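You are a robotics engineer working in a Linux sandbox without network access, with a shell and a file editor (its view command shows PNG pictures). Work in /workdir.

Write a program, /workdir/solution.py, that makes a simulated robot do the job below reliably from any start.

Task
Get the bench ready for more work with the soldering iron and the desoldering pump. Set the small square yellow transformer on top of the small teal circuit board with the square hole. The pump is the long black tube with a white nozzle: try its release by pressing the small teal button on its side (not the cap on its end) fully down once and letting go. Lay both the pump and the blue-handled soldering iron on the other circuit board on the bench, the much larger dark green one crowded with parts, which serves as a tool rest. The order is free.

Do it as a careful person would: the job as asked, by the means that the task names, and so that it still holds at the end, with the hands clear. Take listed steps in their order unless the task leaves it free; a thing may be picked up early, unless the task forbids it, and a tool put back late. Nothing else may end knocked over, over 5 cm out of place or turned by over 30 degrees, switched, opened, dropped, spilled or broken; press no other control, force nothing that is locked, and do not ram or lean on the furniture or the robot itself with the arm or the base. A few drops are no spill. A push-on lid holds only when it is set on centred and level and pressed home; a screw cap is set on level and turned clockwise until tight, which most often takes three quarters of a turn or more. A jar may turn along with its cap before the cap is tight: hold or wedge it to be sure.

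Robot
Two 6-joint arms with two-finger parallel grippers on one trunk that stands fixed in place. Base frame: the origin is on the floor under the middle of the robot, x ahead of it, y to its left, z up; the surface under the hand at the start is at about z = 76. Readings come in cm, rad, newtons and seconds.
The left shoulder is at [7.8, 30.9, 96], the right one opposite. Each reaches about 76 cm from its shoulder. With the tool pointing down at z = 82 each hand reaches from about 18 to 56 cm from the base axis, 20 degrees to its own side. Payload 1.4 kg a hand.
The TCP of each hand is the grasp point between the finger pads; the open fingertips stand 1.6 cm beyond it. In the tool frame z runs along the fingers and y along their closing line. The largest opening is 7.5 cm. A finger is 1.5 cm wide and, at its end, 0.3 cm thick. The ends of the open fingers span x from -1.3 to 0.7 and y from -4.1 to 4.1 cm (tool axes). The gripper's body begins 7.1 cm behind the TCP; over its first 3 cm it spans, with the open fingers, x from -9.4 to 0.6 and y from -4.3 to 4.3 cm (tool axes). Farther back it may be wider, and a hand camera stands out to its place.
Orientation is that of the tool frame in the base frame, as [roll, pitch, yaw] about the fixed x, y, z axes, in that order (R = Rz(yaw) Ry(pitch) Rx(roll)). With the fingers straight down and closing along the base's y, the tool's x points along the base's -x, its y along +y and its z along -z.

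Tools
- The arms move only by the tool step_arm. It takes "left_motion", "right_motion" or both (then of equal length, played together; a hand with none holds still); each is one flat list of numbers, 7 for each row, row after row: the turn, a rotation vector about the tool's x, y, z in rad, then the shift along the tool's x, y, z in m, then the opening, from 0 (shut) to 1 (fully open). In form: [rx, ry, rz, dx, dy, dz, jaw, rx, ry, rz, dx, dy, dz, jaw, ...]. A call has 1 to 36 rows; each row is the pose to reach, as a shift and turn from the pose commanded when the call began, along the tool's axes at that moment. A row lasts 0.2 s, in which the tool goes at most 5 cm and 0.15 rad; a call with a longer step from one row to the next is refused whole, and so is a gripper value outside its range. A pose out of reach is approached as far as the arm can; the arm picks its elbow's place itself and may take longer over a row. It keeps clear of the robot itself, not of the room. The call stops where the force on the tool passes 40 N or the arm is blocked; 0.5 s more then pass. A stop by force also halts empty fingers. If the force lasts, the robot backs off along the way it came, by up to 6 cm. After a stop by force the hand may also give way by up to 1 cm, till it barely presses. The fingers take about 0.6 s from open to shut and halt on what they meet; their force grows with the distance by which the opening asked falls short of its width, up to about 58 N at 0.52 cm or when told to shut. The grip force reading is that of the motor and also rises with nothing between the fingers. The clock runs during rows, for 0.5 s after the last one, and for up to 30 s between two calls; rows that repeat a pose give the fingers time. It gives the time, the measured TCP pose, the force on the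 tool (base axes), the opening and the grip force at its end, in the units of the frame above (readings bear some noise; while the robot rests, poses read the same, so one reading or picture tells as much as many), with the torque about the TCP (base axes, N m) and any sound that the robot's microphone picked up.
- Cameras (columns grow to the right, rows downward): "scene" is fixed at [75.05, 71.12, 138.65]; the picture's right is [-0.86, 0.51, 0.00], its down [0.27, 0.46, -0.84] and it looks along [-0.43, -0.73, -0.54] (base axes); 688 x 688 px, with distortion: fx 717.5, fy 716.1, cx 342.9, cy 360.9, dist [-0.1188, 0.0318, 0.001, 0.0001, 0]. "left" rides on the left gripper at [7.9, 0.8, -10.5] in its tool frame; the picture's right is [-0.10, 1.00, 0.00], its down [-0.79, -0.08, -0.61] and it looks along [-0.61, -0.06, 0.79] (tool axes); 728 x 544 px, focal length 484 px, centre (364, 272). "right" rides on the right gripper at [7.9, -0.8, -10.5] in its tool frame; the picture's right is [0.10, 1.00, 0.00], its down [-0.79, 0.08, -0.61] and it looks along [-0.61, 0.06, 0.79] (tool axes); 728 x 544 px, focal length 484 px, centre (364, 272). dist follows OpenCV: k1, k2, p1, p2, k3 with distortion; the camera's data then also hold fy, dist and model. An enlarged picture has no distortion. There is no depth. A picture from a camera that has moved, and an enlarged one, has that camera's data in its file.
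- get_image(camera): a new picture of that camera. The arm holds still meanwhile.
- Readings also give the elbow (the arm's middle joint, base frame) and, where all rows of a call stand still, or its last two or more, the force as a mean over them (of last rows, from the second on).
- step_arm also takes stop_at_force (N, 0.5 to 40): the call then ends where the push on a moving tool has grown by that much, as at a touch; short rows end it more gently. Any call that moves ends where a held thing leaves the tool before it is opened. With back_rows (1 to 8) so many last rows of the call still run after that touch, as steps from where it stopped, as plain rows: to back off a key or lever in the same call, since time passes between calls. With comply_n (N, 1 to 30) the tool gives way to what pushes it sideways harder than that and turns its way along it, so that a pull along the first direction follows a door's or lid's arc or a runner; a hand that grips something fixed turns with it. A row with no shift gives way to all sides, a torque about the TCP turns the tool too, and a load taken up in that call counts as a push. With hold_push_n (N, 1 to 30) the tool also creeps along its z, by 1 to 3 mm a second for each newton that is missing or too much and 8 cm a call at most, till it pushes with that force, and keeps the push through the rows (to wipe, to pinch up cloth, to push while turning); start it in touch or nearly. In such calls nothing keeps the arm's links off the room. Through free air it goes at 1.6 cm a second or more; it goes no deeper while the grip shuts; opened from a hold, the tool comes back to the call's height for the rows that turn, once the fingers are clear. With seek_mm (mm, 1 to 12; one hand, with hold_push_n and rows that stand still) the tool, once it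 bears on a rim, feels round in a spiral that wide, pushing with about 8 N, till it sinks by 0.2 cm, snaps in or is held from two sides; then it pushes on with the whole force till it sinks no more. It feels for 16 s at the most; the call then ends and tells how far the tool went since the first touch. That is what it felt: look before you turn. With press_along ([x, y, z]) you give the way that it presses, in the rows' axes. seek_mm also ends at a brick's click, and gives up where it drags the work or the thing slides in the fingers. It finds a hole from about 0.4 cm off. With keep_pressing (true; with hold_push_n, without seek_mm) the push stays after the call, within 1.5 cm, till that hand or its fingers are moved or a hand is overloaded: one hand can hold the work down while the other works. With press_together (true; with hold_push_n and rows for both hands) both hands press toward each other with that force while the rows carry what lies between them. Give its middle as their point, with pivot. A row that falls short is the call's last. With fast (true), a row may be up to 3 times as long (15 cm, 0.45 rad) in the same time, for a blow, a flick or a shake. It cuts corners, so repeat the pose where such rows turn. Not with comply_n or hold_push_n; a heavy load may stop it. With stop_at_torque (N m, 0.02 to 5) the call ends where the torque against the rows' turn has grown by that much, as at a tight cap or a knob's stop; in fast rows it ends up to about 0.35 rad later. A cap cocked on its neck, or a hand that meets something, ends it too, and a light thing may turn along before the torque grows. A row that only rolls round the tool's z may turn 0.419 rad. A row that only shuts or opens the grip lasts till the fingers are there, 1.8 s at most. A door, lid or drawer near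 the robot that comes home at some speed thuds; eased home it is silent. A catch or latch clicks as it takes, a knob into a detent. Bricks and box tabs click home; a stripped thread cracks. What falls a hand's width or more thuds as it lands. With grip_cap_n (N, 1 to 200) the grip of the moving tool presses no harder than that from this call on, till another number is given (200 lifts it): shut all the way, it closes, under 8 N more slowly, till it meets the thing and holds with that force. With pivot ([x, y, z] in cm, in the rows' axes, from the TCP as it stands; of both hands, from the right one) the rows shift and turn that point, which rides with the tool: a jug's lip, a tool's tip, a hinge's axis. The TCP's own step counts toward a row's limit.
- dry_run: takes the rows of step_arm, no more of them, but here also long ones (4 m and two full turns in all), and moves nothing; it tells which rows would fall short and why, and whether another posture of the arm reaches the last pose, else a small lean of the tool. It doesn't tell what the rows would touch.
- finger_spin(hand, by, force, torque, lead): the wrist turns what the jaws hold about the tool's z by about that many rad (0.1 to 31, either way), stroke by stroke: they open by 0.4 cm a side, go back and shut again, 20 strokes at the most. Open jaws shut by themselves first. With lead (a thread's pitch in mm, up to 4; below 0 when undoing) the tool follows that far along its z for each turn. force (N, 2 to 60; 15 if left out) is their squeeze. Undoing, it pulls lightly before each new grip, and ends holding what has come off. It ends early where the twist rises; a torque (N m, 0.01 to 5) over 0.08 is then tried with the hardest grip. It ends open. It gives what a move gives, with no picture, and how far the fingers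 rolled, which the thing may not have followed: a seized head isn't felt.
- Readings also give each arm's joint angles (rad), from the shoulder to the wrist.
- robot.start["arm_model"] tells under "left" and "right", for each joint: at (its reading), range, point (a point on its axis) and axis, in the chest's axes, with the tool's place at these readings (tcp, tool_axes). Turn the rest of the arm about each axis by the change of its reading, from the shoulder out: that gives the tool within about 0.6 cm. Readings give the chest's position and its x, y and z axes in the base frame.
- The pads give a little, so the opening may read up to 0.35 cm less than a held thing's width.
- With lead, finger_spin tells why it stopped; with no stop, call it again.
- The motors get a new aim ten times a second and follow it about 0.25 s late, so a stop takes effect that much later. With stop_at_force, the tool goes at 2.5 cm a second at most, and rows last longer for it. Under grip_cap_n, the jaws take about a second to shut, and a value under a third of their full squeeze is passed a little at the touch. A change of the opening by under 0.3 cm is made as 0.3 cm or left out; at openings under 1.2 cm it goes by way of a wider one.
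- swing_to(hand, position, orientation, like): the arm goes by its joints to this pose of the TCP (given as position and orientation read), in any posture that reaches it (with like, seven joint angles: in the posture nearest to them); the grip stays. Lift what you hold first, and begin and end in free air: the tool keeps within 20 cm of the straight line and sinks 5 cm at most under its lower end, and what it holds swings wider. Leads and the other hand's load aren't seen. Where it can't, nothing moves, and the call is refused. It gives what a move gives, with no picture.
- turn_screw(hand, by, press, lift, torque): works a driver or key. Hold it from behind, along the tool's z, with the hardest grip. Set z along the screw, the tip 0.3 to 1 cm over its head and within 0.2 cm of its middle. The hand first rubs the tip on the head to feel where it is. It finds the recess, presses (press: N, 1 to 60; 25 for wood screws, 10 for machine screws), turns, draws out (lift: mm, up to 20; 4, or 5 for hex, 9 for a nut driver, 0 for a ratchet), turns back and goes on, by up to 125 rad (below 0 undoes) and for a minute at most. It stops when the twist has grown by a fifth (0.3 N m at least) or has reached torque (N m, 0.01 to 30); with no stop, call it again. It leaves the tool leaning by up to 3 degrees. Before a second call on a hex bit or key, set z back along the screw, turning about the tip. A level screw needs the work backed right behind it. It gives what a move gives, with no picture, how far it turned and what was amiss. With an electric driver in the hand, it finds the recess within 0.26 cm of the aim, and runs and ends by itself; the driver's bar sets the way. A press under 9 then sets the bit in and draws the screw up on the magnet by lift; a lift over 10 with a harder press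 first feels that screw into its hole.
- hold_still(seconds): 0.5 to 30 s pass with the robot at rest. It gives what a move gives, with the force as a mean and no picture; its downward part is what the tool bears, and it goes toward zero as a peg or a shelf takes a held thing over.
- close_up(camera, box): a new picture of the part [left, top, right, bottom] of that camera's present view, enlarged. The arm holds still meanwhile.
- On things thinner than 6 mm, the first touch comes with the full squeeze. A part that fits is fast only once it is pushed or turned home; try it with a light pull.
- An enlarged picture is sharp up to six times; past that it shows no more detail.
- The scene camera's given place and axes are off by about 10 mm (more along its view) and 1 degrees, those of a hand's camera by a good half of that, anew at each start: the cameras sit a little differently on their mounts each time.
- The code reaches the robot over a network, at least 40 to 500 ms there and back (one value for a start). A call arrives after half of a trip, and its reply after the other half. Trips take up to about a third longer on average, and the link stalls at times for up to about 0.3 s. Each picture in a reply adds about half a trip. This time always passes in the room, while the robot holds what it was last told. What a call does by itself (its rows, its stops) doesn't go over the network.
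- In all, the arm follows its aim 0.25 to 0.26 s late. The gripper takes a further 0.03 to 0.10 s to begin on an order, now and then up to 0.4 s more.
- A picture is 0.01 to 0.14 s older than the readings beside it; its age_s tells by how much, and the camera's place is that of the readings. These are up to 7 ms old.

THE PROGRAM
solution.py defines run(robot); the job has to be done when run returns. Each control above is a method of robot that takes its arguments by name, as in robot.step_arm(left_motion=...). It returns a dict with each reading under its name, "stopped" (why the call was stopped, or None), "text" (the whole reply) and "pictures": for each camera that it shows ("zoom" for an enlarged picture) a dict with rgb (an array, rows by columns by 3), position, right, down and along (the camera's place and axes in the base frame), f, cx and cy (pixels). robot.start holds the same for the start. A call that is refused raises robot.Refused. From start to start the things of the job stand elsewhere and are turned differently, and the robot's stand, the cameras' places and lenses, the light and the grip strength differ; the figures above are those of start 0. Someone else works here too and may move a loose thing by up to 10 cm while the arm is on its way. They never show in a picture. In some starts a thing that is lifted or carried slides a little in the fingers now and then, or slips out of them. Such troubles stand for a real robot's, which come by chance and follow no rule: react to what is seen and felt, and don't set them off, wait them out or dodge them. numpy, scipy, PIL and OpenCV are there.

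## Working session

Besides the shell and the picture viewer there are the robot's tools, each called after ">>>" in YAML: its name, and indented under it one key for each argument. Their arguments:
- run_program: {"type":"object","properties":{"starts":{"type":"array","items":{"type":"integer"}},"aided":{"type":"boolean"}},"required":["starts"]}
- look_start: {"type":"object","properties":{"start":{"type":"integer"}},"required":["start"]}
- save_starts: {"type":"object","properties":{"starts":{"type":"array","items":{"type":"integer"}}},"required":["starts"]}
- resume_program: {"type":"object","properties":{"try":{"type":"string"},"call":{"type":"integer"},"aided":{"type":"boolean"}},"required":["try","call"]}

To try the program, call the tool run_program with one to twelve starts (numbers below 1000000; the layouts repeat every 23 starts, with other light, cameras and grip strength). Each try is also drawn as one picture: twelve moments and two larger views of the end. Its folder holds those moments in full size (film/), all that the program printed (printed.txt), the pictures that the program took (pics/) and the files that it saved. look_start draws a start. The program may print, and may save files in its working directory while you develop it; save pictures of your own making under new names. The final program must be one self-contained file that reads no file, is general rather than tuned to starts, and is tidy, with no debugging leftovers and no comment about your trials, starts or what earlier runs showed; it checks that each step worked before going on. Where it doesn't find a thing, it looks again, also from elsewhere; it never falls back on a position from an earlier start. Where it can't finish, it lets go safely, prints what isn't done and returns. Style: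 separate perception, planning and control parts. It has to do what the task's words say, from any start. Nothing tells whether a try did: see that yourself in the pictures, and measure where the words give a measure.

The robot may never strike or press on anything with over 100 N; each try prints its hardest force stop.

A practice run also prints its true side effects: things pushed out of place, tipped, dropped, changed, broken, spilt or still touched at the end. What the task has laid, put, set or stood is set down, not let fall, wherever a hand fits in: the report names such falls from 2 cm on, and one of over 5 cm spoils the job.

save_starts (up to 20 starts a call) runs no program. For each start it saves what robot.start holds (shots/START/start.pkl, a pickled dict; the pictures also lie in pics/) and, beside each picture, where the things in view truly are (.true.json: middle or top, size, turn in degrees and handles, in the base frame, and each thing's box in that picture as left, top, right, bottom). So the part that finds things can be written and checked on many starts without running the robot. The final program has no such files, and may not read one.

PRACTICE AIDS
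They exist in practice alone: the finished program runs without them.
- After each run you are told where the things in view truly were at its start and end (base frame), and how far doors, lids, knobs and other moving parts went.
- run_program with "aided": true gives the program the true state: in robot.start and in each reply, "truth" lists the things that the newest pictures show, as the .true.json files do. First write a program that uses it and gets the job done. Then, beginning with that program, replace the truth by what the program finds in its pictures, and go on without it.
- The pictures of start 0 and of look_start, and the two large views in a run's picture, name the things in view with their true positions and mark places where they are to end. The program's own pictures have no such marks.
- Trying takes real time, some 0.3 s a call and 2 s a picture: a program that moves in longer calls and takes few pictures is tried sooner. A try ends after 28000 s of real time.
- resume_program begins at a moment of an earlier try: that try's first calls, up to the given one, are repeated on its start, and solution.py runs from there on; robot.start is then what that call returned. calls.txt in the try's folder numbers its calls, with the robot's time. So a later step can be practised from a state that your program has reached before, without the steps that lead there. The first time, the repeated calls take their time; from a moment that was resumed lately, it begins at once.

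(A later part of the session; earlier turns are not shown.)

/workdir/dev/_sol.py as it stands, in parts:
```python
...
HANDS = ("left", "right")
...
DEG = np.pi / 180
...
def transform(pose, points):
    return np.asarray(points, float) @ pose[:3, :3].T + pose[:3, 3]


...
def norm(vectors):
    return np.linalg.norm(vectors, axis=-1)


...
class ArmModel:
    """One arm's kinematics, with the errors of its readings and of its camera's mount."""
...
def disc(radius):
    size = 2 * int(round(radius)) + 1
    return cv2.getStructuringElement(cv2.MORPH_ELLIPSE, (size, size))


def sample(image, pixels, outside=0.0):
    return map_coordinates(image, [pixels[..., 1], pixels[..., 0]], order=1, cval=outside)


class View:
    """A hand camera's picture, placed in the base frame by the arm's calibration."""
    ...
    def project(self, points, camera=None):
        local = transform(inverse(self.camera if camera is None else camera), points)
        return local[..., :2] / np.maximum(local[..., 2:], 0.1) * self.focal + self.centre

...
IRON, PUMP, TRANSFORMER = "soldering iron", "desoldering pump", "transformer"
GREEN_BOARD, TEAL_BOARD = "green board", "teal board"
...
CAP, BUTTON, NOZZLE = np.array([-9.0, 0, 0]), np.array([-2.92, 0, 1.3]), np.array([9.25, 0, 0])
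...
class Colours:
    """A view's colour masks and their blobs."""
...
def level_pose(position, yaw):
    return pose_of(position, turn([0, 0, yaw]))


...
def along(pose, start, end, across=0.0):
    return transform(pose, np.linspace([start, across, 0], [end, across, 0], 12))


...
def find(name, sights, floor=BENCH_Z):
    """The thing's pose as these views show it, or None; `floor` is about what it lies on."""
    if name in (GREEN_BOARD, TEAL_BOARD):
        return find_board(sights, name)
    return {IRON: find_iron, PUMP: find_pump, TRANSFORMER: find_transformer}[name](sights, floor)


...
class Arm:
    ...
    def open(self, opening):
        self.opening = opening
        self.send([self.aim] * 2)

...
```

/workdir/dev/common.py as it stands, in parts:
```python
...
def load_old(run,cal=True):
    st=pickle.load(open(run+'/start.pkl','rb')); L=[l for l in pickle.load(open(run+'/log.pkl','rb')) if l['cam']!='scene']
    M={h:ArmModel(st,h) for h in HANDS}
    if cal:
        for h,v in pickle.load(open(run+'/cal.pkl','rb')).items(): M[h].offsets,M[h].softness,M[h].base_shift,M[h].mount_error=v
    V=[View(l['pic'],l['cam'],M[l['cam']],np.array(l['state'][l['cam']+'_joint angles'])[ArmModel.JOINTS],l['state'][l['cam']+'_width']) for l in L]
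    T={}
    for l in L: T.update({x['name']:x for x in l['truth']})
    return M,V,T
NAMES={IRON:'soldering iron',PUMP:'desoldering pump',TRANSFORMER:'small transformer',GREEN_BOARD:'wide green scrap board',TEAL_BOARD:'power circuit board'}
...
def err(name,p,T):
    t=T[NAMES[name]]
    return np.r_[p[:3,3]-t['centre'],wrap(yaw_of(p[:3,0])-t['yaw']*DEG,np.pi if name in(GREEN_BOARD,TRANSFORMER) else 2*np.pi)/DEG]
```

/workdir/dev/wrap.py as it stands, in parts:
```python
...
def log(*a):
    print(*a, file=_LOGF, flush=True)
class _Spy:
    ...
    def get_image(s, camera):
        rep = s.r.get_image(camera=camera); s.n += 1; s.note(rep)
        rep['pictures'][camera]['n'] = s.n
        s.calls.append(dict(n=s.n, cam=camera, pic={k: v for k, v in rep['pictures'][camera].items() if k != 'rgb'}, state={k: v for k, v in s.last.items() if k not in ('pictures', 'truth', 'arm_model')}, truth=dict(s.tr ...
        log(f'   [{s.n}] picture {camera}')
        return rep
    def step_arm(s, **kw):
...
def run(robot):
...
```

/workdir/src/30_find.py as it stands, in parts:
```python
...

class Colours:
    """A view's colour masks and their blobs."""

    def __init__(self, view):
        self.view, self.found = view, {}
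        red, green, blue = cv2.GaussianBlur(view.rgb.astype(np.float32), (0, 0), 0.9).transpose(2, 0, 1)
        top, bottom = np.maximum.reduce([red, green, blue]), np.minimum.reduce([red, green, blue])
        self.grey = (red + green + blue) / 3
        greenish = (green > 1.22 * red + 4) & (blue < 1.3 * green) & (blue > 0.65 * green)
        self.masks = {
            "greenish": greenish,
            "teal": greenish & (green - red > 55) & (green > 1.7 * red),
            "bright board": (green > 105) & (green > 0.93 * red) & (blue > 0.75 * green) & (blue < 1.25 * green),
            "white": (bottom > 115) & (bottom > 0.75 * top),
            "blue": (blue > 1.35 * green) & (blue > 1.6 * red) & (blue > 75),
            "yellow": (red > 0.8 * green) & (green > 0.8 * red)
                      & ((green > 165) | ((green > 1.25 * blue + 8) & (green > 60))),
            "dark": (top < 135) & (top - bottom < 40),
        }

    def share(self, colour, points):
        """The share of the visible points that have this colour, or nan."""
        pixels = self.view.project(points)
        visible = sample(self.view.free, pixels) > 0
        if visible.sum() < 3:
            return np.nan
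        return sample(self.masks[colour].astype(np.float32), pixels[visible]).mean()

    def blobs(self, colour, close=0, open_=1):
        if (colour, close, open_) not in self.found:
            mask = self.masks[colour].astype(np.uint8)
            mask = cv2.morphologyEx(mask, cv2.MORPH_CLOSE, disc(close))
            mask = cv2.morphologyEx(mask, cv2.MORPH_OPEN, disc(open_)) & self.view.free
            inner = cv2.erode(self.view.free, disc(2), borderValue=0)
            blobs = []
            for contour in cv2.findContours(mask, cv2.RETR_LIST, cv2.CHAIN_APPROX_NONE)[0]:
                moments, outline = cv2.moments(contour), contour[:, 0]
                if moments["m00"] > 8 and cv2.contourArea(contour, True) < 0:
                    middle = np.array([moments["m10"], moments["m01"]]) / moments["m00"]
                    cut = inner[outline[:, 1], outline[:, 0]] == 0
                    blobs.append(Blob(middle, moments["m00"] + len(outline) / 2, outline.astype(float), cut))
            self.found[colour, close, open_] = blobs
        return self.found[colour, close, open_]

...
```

View /workdir/dev/m.jpg

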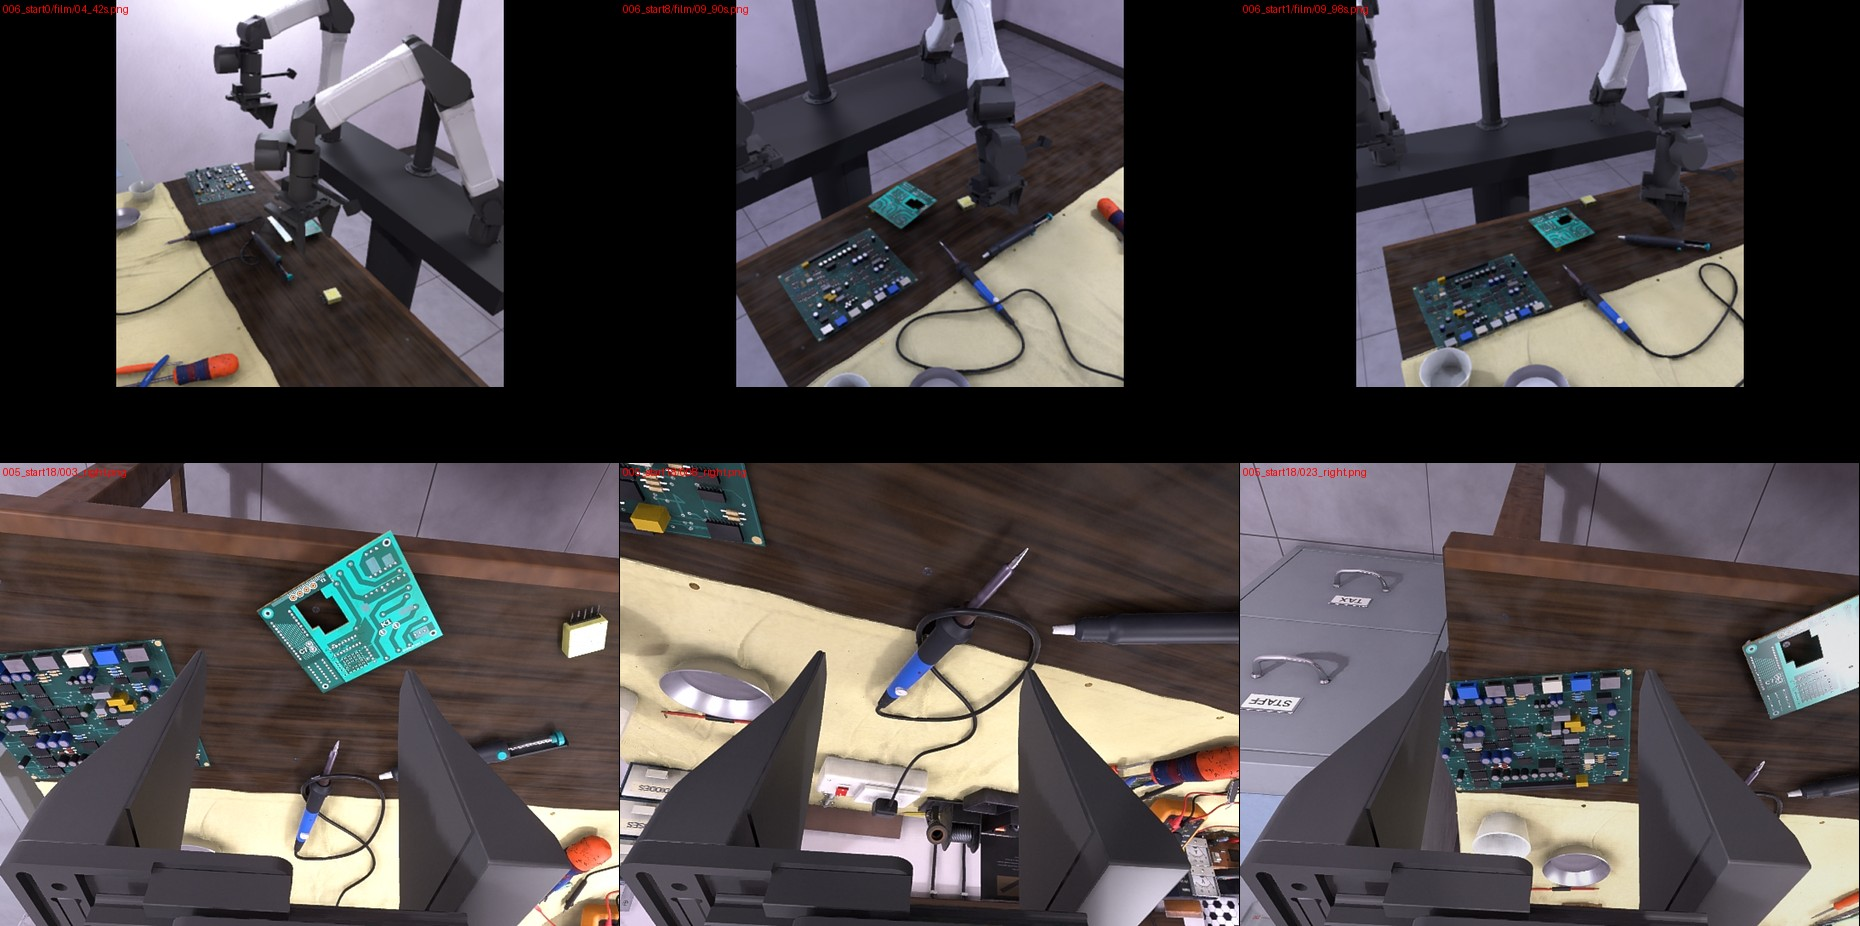

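```bash
cd /workdir/dev && cat >> common.py <<'E'
def load(run):
    """models, {call: view}, {call: truth}"""
    if not run.startswith('/'): run='/workdir/runs/'+run
    if os.path.exists(run+'/cal.pkl'):
        M,V,T=load_old(run); return M,dict(enumerate(V)),{i:T for i in range(len(V))}
    D=pickle.load(open(run+'/log.pkl','rb'))
    M={h:ArmModel(D['start'],h) for h in HANDS}
    for h,v in D['cal'].items(): M[h].offsets,M[h].softness,M[h].base_shift,M[h].mount_error=v
    V={};T={}
    for c in D['calls']:
        T[c['n']]=c['truth']
        if 'cam' in c:
            h=c['cam']; f=f"{run}/v{c['n']:03d}.jpg"
            if not os.path.exists(f): continue
            V[c['n']]=View(dict(c['pic'],rgb=cv2.imread(f)[...,::-1]),h,M[h],np.array(c['state'][h+'_joint angles'])[ArmModel.JOINTS],c['state'][h+'_width'])
    return M,V,T
def montage(ims,cols,w,out='/workdir/dev/m.jpg',labels=None):
    ims=[cv2.resize(np.ascontiguousarray(i),(w,int(i.shape[0]*w/i.shape[1])),interpolation=cv2.INTER_AREA) for i in ims]
    h=max(i.shape[0] for i in ims); O=np.zeros((h*((len(ims)+cols-1)//cols),w*cols,3),np.uint8)
    for k,i in enumerate(ims):
        if labels: cv2.putText(i,str(labels[k]),(3,14),0,0.5,(255,60,60),1)
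        O[k//cols*h:k//cols*h+i.shape[0],k%cols*w:k%cols*w+w]=i
    cv2.imwrite(out,O[...,::-1],[cv2.IMWRITE_JPEG_QUALITY,90])
E
python - <<'E'
s=open('wrap.py').read()
s=s.replace("""        log(f'   [{s.n}] picture {camera}')""","""        log(f'   [{s.n}] picture {camera}')
        cv2.imwrite(f'v{s.n:03d}.jpg', rep['pictures'][camera]['rgb'][..., ::-1], [cv2.IMWRITE_JPEG_QUALITY, 98, cv2.IMWRITE_JPEG_SAMPLING_FACTOR, cv2.IMWRITE_JPEG_SAMPLING_FACTOR_444])""")
open('wrap.py','w').write(s)
E
cat > t.py <<'E'
from common import *
D={}
for s in (2,3,4,8,10,16,18,24):
    M,V,T=load_old(f'../runs/005_start{s}')
    S=[Colours(v) for v in V]
    P={n:find(n,S) for n in (IRON,PUMP,TRANSFORMER,TEAL_BOARD)}
    print(s,*[err(n,p,T) if p is not None else None for n,p in P.items()])
    g=T[NAMES[GREEN_BOARD]]; G=level_pose(np.array(g['centre'])-[0,0,.5],g['yaw']*DEG)
    rng=np.random.default_rng(0); U=rng.uniform(-.5,.5,(60,3))
    pts=dict(tube=along(P[PUMP],-1,6),cap=along(P[PUMP],-9.3,-8.8),button=transform(P[PUMP],[BUTTON]),nozzle=along(P[PUMP],9,9.4),handle=along(P[IRON],-4.5,-2),grip=along(P[IRON],0,2),
      trafo=transform(P[TRANSFORMER],U*[2.4,2.4,1]),teal=transform(P[TEAL_BOARD],U*[10,4,0]+[0,-2.5,.85]),green=transform(G,U*[17,12,0]),wood=U*[8,20,0]+[30,38,76],cloth=U*[6,20,0]+[66,20,76])
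    for v in V:
        k=cv2.erode(1-v.free,np.ones((51,51),np.uint8))>0
        c=np.median(v.rgb[k][::7],axis=0); im=cv2.GaussianBlur(v.rgb.astype(np.float32),(0,0),.9)*c[1]/c
        for n,p in pts.items():
            px=v.project(p); ok=(sample(v.free,px)>0)&(norm(p-v.eye)<40)
            px=px[ok].round().astype(int); D.setdefault(n,[]).append(im[px[:,1],px[:,0]])
for n,d in D.items():
    d=np.vstack(d); q=[3,15,50,85,97]
    print(f'{n:7}',len(d),'G',np.percentile(d[:,1],q).round(),'R/G',np.percentile(d[:,0]/d[:,1],q),'B/G',np.percentile(d[:,2]/d[:,1],q),'R/B',np.percentile(d[:,0]/d[:,2],q))
E
export OMP_NUM_THREADS=1 OPENBLAS_NUM_THREADS=1; time python t.py
```

```text
2 [ 0.37  0.35 -0.05 -0.45] [-0.22  0.21  0.16  0.03] [-0.21  0.2   0.12 -0.  ] [ 0.1   0.1  -0.05  0.  ]
3 [-0.91  0.8  -0.1   0.34] [-1.39  0.52  0.07  1.29] [-1.38  0.56  0.06  1.33] [-0.9   0.3  -0.05  2.  ]
4 [ 0.02 -0.19  0.24  0.07] [-0.59 -0.24  0.05 -0.62] [-0.6  -0.04  0.09 -0.26] [-0.8  -0.3  -0.05  1.  ]
8 [0.01 0.31 0.18 0.62] [-0.55  0.23 -0.06  0.26] [-0.6   0.23  0.07  1.26] [-0.3  -0.   -0.05  0.  ]
10 [0.06 1.34 0.06 1.61] [-0.5   1.24  0.14  0.38] [-0.63  1.03  0.09  0.47] [-0.4   0.9  -0.05  1.  ]
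16 [-0.79 -0.92 -0.03 -0.39] [-0.64 -0.91  0.14 -1.43] [-0.78 -0.53  0.18 -0.23] [-0.8  -0.5  -0.05 -1.  ]
18 [ 1.43 -1.19  0.14 -2.81] [ 1.17 -1.05  0.1  -1.38] [ 1.29 -0.51  0.11 -1.3 ] [ 0.5  -0.7  -0.05  0.  ]
24 [0.35 2.05 0.23 2.76] [-0.67  1.72  0.27  1.49] [-0.34  1.37  0.28  1.57] [ 0.    1.5  -0.05  3.  ]
tube    554 G [ 34.  47.  64.  84. 107.] R/G [0.92 0.94 0.96 0.98 1.  ] B/G [1.03 1.05 1.09 1.14 1.17] R/B [0.82 0.84 0.88 0.91 0.94]
cap     348 G [ 85. 112. 153. 180. 220.] R/G [0.05 0.1  0.23 0.36 0.5 ] B/G [0.97 1.   1.02 1.06 1.1 ] R/B [0.05 0.1  0.22 0.36 0.51]
button  39 G [124. 142. 170. 201. 216.] R/G [0.13 0.17 0.21 0.32 0.47] B/G [0.97 0.98 1.01 1.03 1.06] R/B [0.13 0.17 0.21 0.33 0.46]
nozzle  624 G [167. 183. 236. 254. 255.] R/G [0.92 0.94 0.97 0.99 1.01] B/G [0.83 0.87 0.93 0.99 1.02] R/B [0.94 0.97 1.04 1.14 1.18]
handle  360 G [ 72.  79.  97. 116. 130.] R/G [0.41 0.45 0.51 0.6  0.73] B/G [1.58 1.82 1.95 2.06 2.16] R/B [0.21 0.22 0.26 0.32 0.46]
grip    454 G [38. 43. 50. 60. 66.] R/G [0.89 0.94 0.97 1.   1.02] B/G [1.05 1.08 1.11 1.16 1.2 ] R/B [0.76 0.82 0.87 0.92 0.95]
trafo   3269 G [133. 201. 240. 254. 255.] R/G [0.9  0.92 0.96 0.99 1.02] B/G [0.54 0.62 0.78 0.87 0.92] R/B [1.02 1.09 1.22 1.56 1.86]
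teal    2599 G [ 99. 128. 171. 231. 254.] R/G [0.12 0.22 0.45 0.76 0.91] B/G [0.86 0.87 0.9  0.94 0.98] R/B [0.14 0.24 0.5  0.81 0.99]
green   1994 G [ 23.  44.  68. 106. 159.] R/G [0.51 0.57 0.79 1.   1.05] B/G [0.82 0.94 0.99 1.07 1.23] R/B [0.51 0.58 0.77 0.96 1.27]
wood    1070 G [ 38.  48.  65.  95. 137.] R/G [1.   1.06 1.17 1.26 1.34] B/G [0.73 0.78 0.85 0.99 1.06] R/B [0.96 1.09 1.38 1.59 1.8 ]
cloth   522 G [ 44. 132. 201. 236. 253.] R/G [0.92 0.96 0.98 1.   1.17] B/G [0.74 0.75 0.77 0.79 0.85] R/B [1.12 1.22 1.28 1.32 1.45]
real	1m17.584s
user	1m16.429s
sys	0m0.675s
```

```bash
cd /workdir/dev && cat > moves.py <<'E'
import pickle,sys,glob,numpy as np
for run in sys.argv[1:]:
    D=pickle.load(open(run+'/log.pkl','rb'))
    if isinstance(D,list): C=[dict(n=i,truth={t['name']:t for t in l['truth']},state=l['state'],cam=l['cam']) for i,l in enumerate(D)]
    else: C=D['calls']
    last={};st=None
    for c in C:
        st=c.get('state',st)
        for k,t in c['truth'].items():
            if 'moves' in t or 'cord' in k: continue
            if k in last and np.linalg.norm(np.subtract(t['centre'],last[k]['centre']))>2.5 and c['n']<45:
                print(run,c['n'],k,last[k]['centre'],t['centre'],last[k]['yaw'],t['yaw'],st and (st['time'],st['left_position'],st['right_position']))
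            last[k]=t
E
python moves.py ../runs/00[456]_*; python - <<'E'
import pickle
D=pickle.load(open('/workdir/runs/006_start0/log.pkl','rb'))
print([c['text'] for c in D['calls'] if 'text' in c][21])
E
```

```text
../runs/006_start1 12 wide green scrap board [42.1, -22.2, 76.8] [47.8, -20.1, 76.8] 96.0 96.0 (14.6, [28.03, 31.9, 95.81], [40.02, -12.06, 85.56])
time: 88.6
left_position: [42.27, 6.02, 81.45]
left_orientation: [2.845, -0.01, 1.607]
left_ft_force: [-0.1, 0.3, 2.7]
left_wrist_torque: [0.03, 0.02, 0.07]
left_width: 0.0
left_gripper_force: 3.3
left_joint angles: [0.738, 0.693, 0.0, 1.604, 0.639, 1.784, -0.82]
left_elbow: [20.0, 17.29, 116.3]
right_position: [28.19, -31.63, 95.79]
right_orientation: [3.139, 0.005, 3.138]
right_ft_force: [2.4, 0.8, 1.6]
right_wrist_torque: [0.05, -0.04, -0.02]
right_width: 7.5
right_gripper_force: 0.1
right_joint angles: [-0.065, -0.023, 0.0, 1.936, 1.223, 1.567, -0.061]
right_elbow: [7.38, -30.11, 122.39]
left joints allow a turn about the tool's z of: [1.222, -2.967]
chest position: [-0.0, 0.0, 96.01]
chest axes: [[1.0, 0.0, 0.0], [0.0, 1.0, 0.0], [0.0, 0.0, 1.0]]
```

```bash
cd /workdir && python - <<'E'
s=open('src/30_find.py').read()
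a=s.index('class Colours:'); b=s.index('    def blobs(self')
s=s[:a]+'''class Colours:
    """A view's colour masks and their blobs. The hand's own grey gives the white balance."""

    def __init__(self, view):
        self.view, self.found = view, {}
        hand = np.median(view.rgb[cv2.dilate(view.free, np.ones((51, 51), np.uint8)) == 0][::7], axis=0) + 1
        gains = np.clip(hand[1] / hand, 0.8, 1.1).astype(np.float32)
        red, green, blue = (cv2.GaussianBlur(view.rgb.astype(np.float32), (0, 0), 0.9) * gains).transpose(2, 0, 1)
        self.grey = ((red + green + blue) / 3).astype(np.float16)
        masks = {
            "greenish": (green > 1.14 * red + 3) & (blue < 1.15 * green) & (blue > 0.7 * green),
            "teal": (green - red > 50) & (green > 1.7 * red) & (blue < 1.2 * green) & (blue > 0.93 * green),
            "bright board": (green > 105) & (green > red) & (blue > 0.95 * red) & (blue < 1.05 * green),
            "white": (green > 130) & (red > 0.85 * green) & (blue > 0.8 * green),
            "blue": (blue > 1.35 * green) & (blue > 1.7 * red) & (blue > 70),
            "yellow": (red > 0.83 * green) & (red < 1.08 * green) & (green > 70) & (green > 1.08 * blue) & (red > blue),
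            "dark": (green < 135) & (red < 1.02 * blue + 1) & (red > 0.85 * green - 2) & (blue < 1.3 * green + 3),
            "bench": (red > 1.08 * blue) & (red > 0.93 * green),
        }
        self.masks = {colour: mask & view.free for colour, mask in masks.items()}

'''+s[b:]
s=s.replace('''            mask = self.masks[colour].astype(np.uint8)
            mask = cv2.morphologyEx(mask, cv2.MORPH_CLOSE, disc(close))''','''            mask = cv2.morphologyEx(self.masks[colour], cv2.MORPH_CLOSE, disc(close))''')
s=s.replace("self.grey = ((red + green + blue) / 3).astype(np.float16)","self.grey = (red + green + blue) / 3")
open('src/30_find.py','w').write(s)
E
cd dev; cat > t.py <<'E'
from common import *
ims=[]
COL=dict(bench=(90,60,30),dark=(255,0,255),greenish=(0,120,0),**{'bright board':(0,220,120)},teal=(0,255,255),yellow=(220,220,0),white=(255,255,255),blue=(0,0,255))
for s,i in ((18,8),(18,2),(2,10),(2,14),(10,13),(10,5),(24,9),(24,14)):
    M,V,T=load_old(f'../runs/005_start{s}'); c=Colours(V[i]); o=np.zeros_like(V[i].rgb)
    for k,v in COL.items(): o[c.masks[k]>0]=v
    o[(c.masks['white']>0)&(c.masks['yellow']>0)]=(255,160,120)
    ims+=[V[i].rgb,o]
montage(ims,4,480)
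E
python t.py
```

```text
(no output)
```

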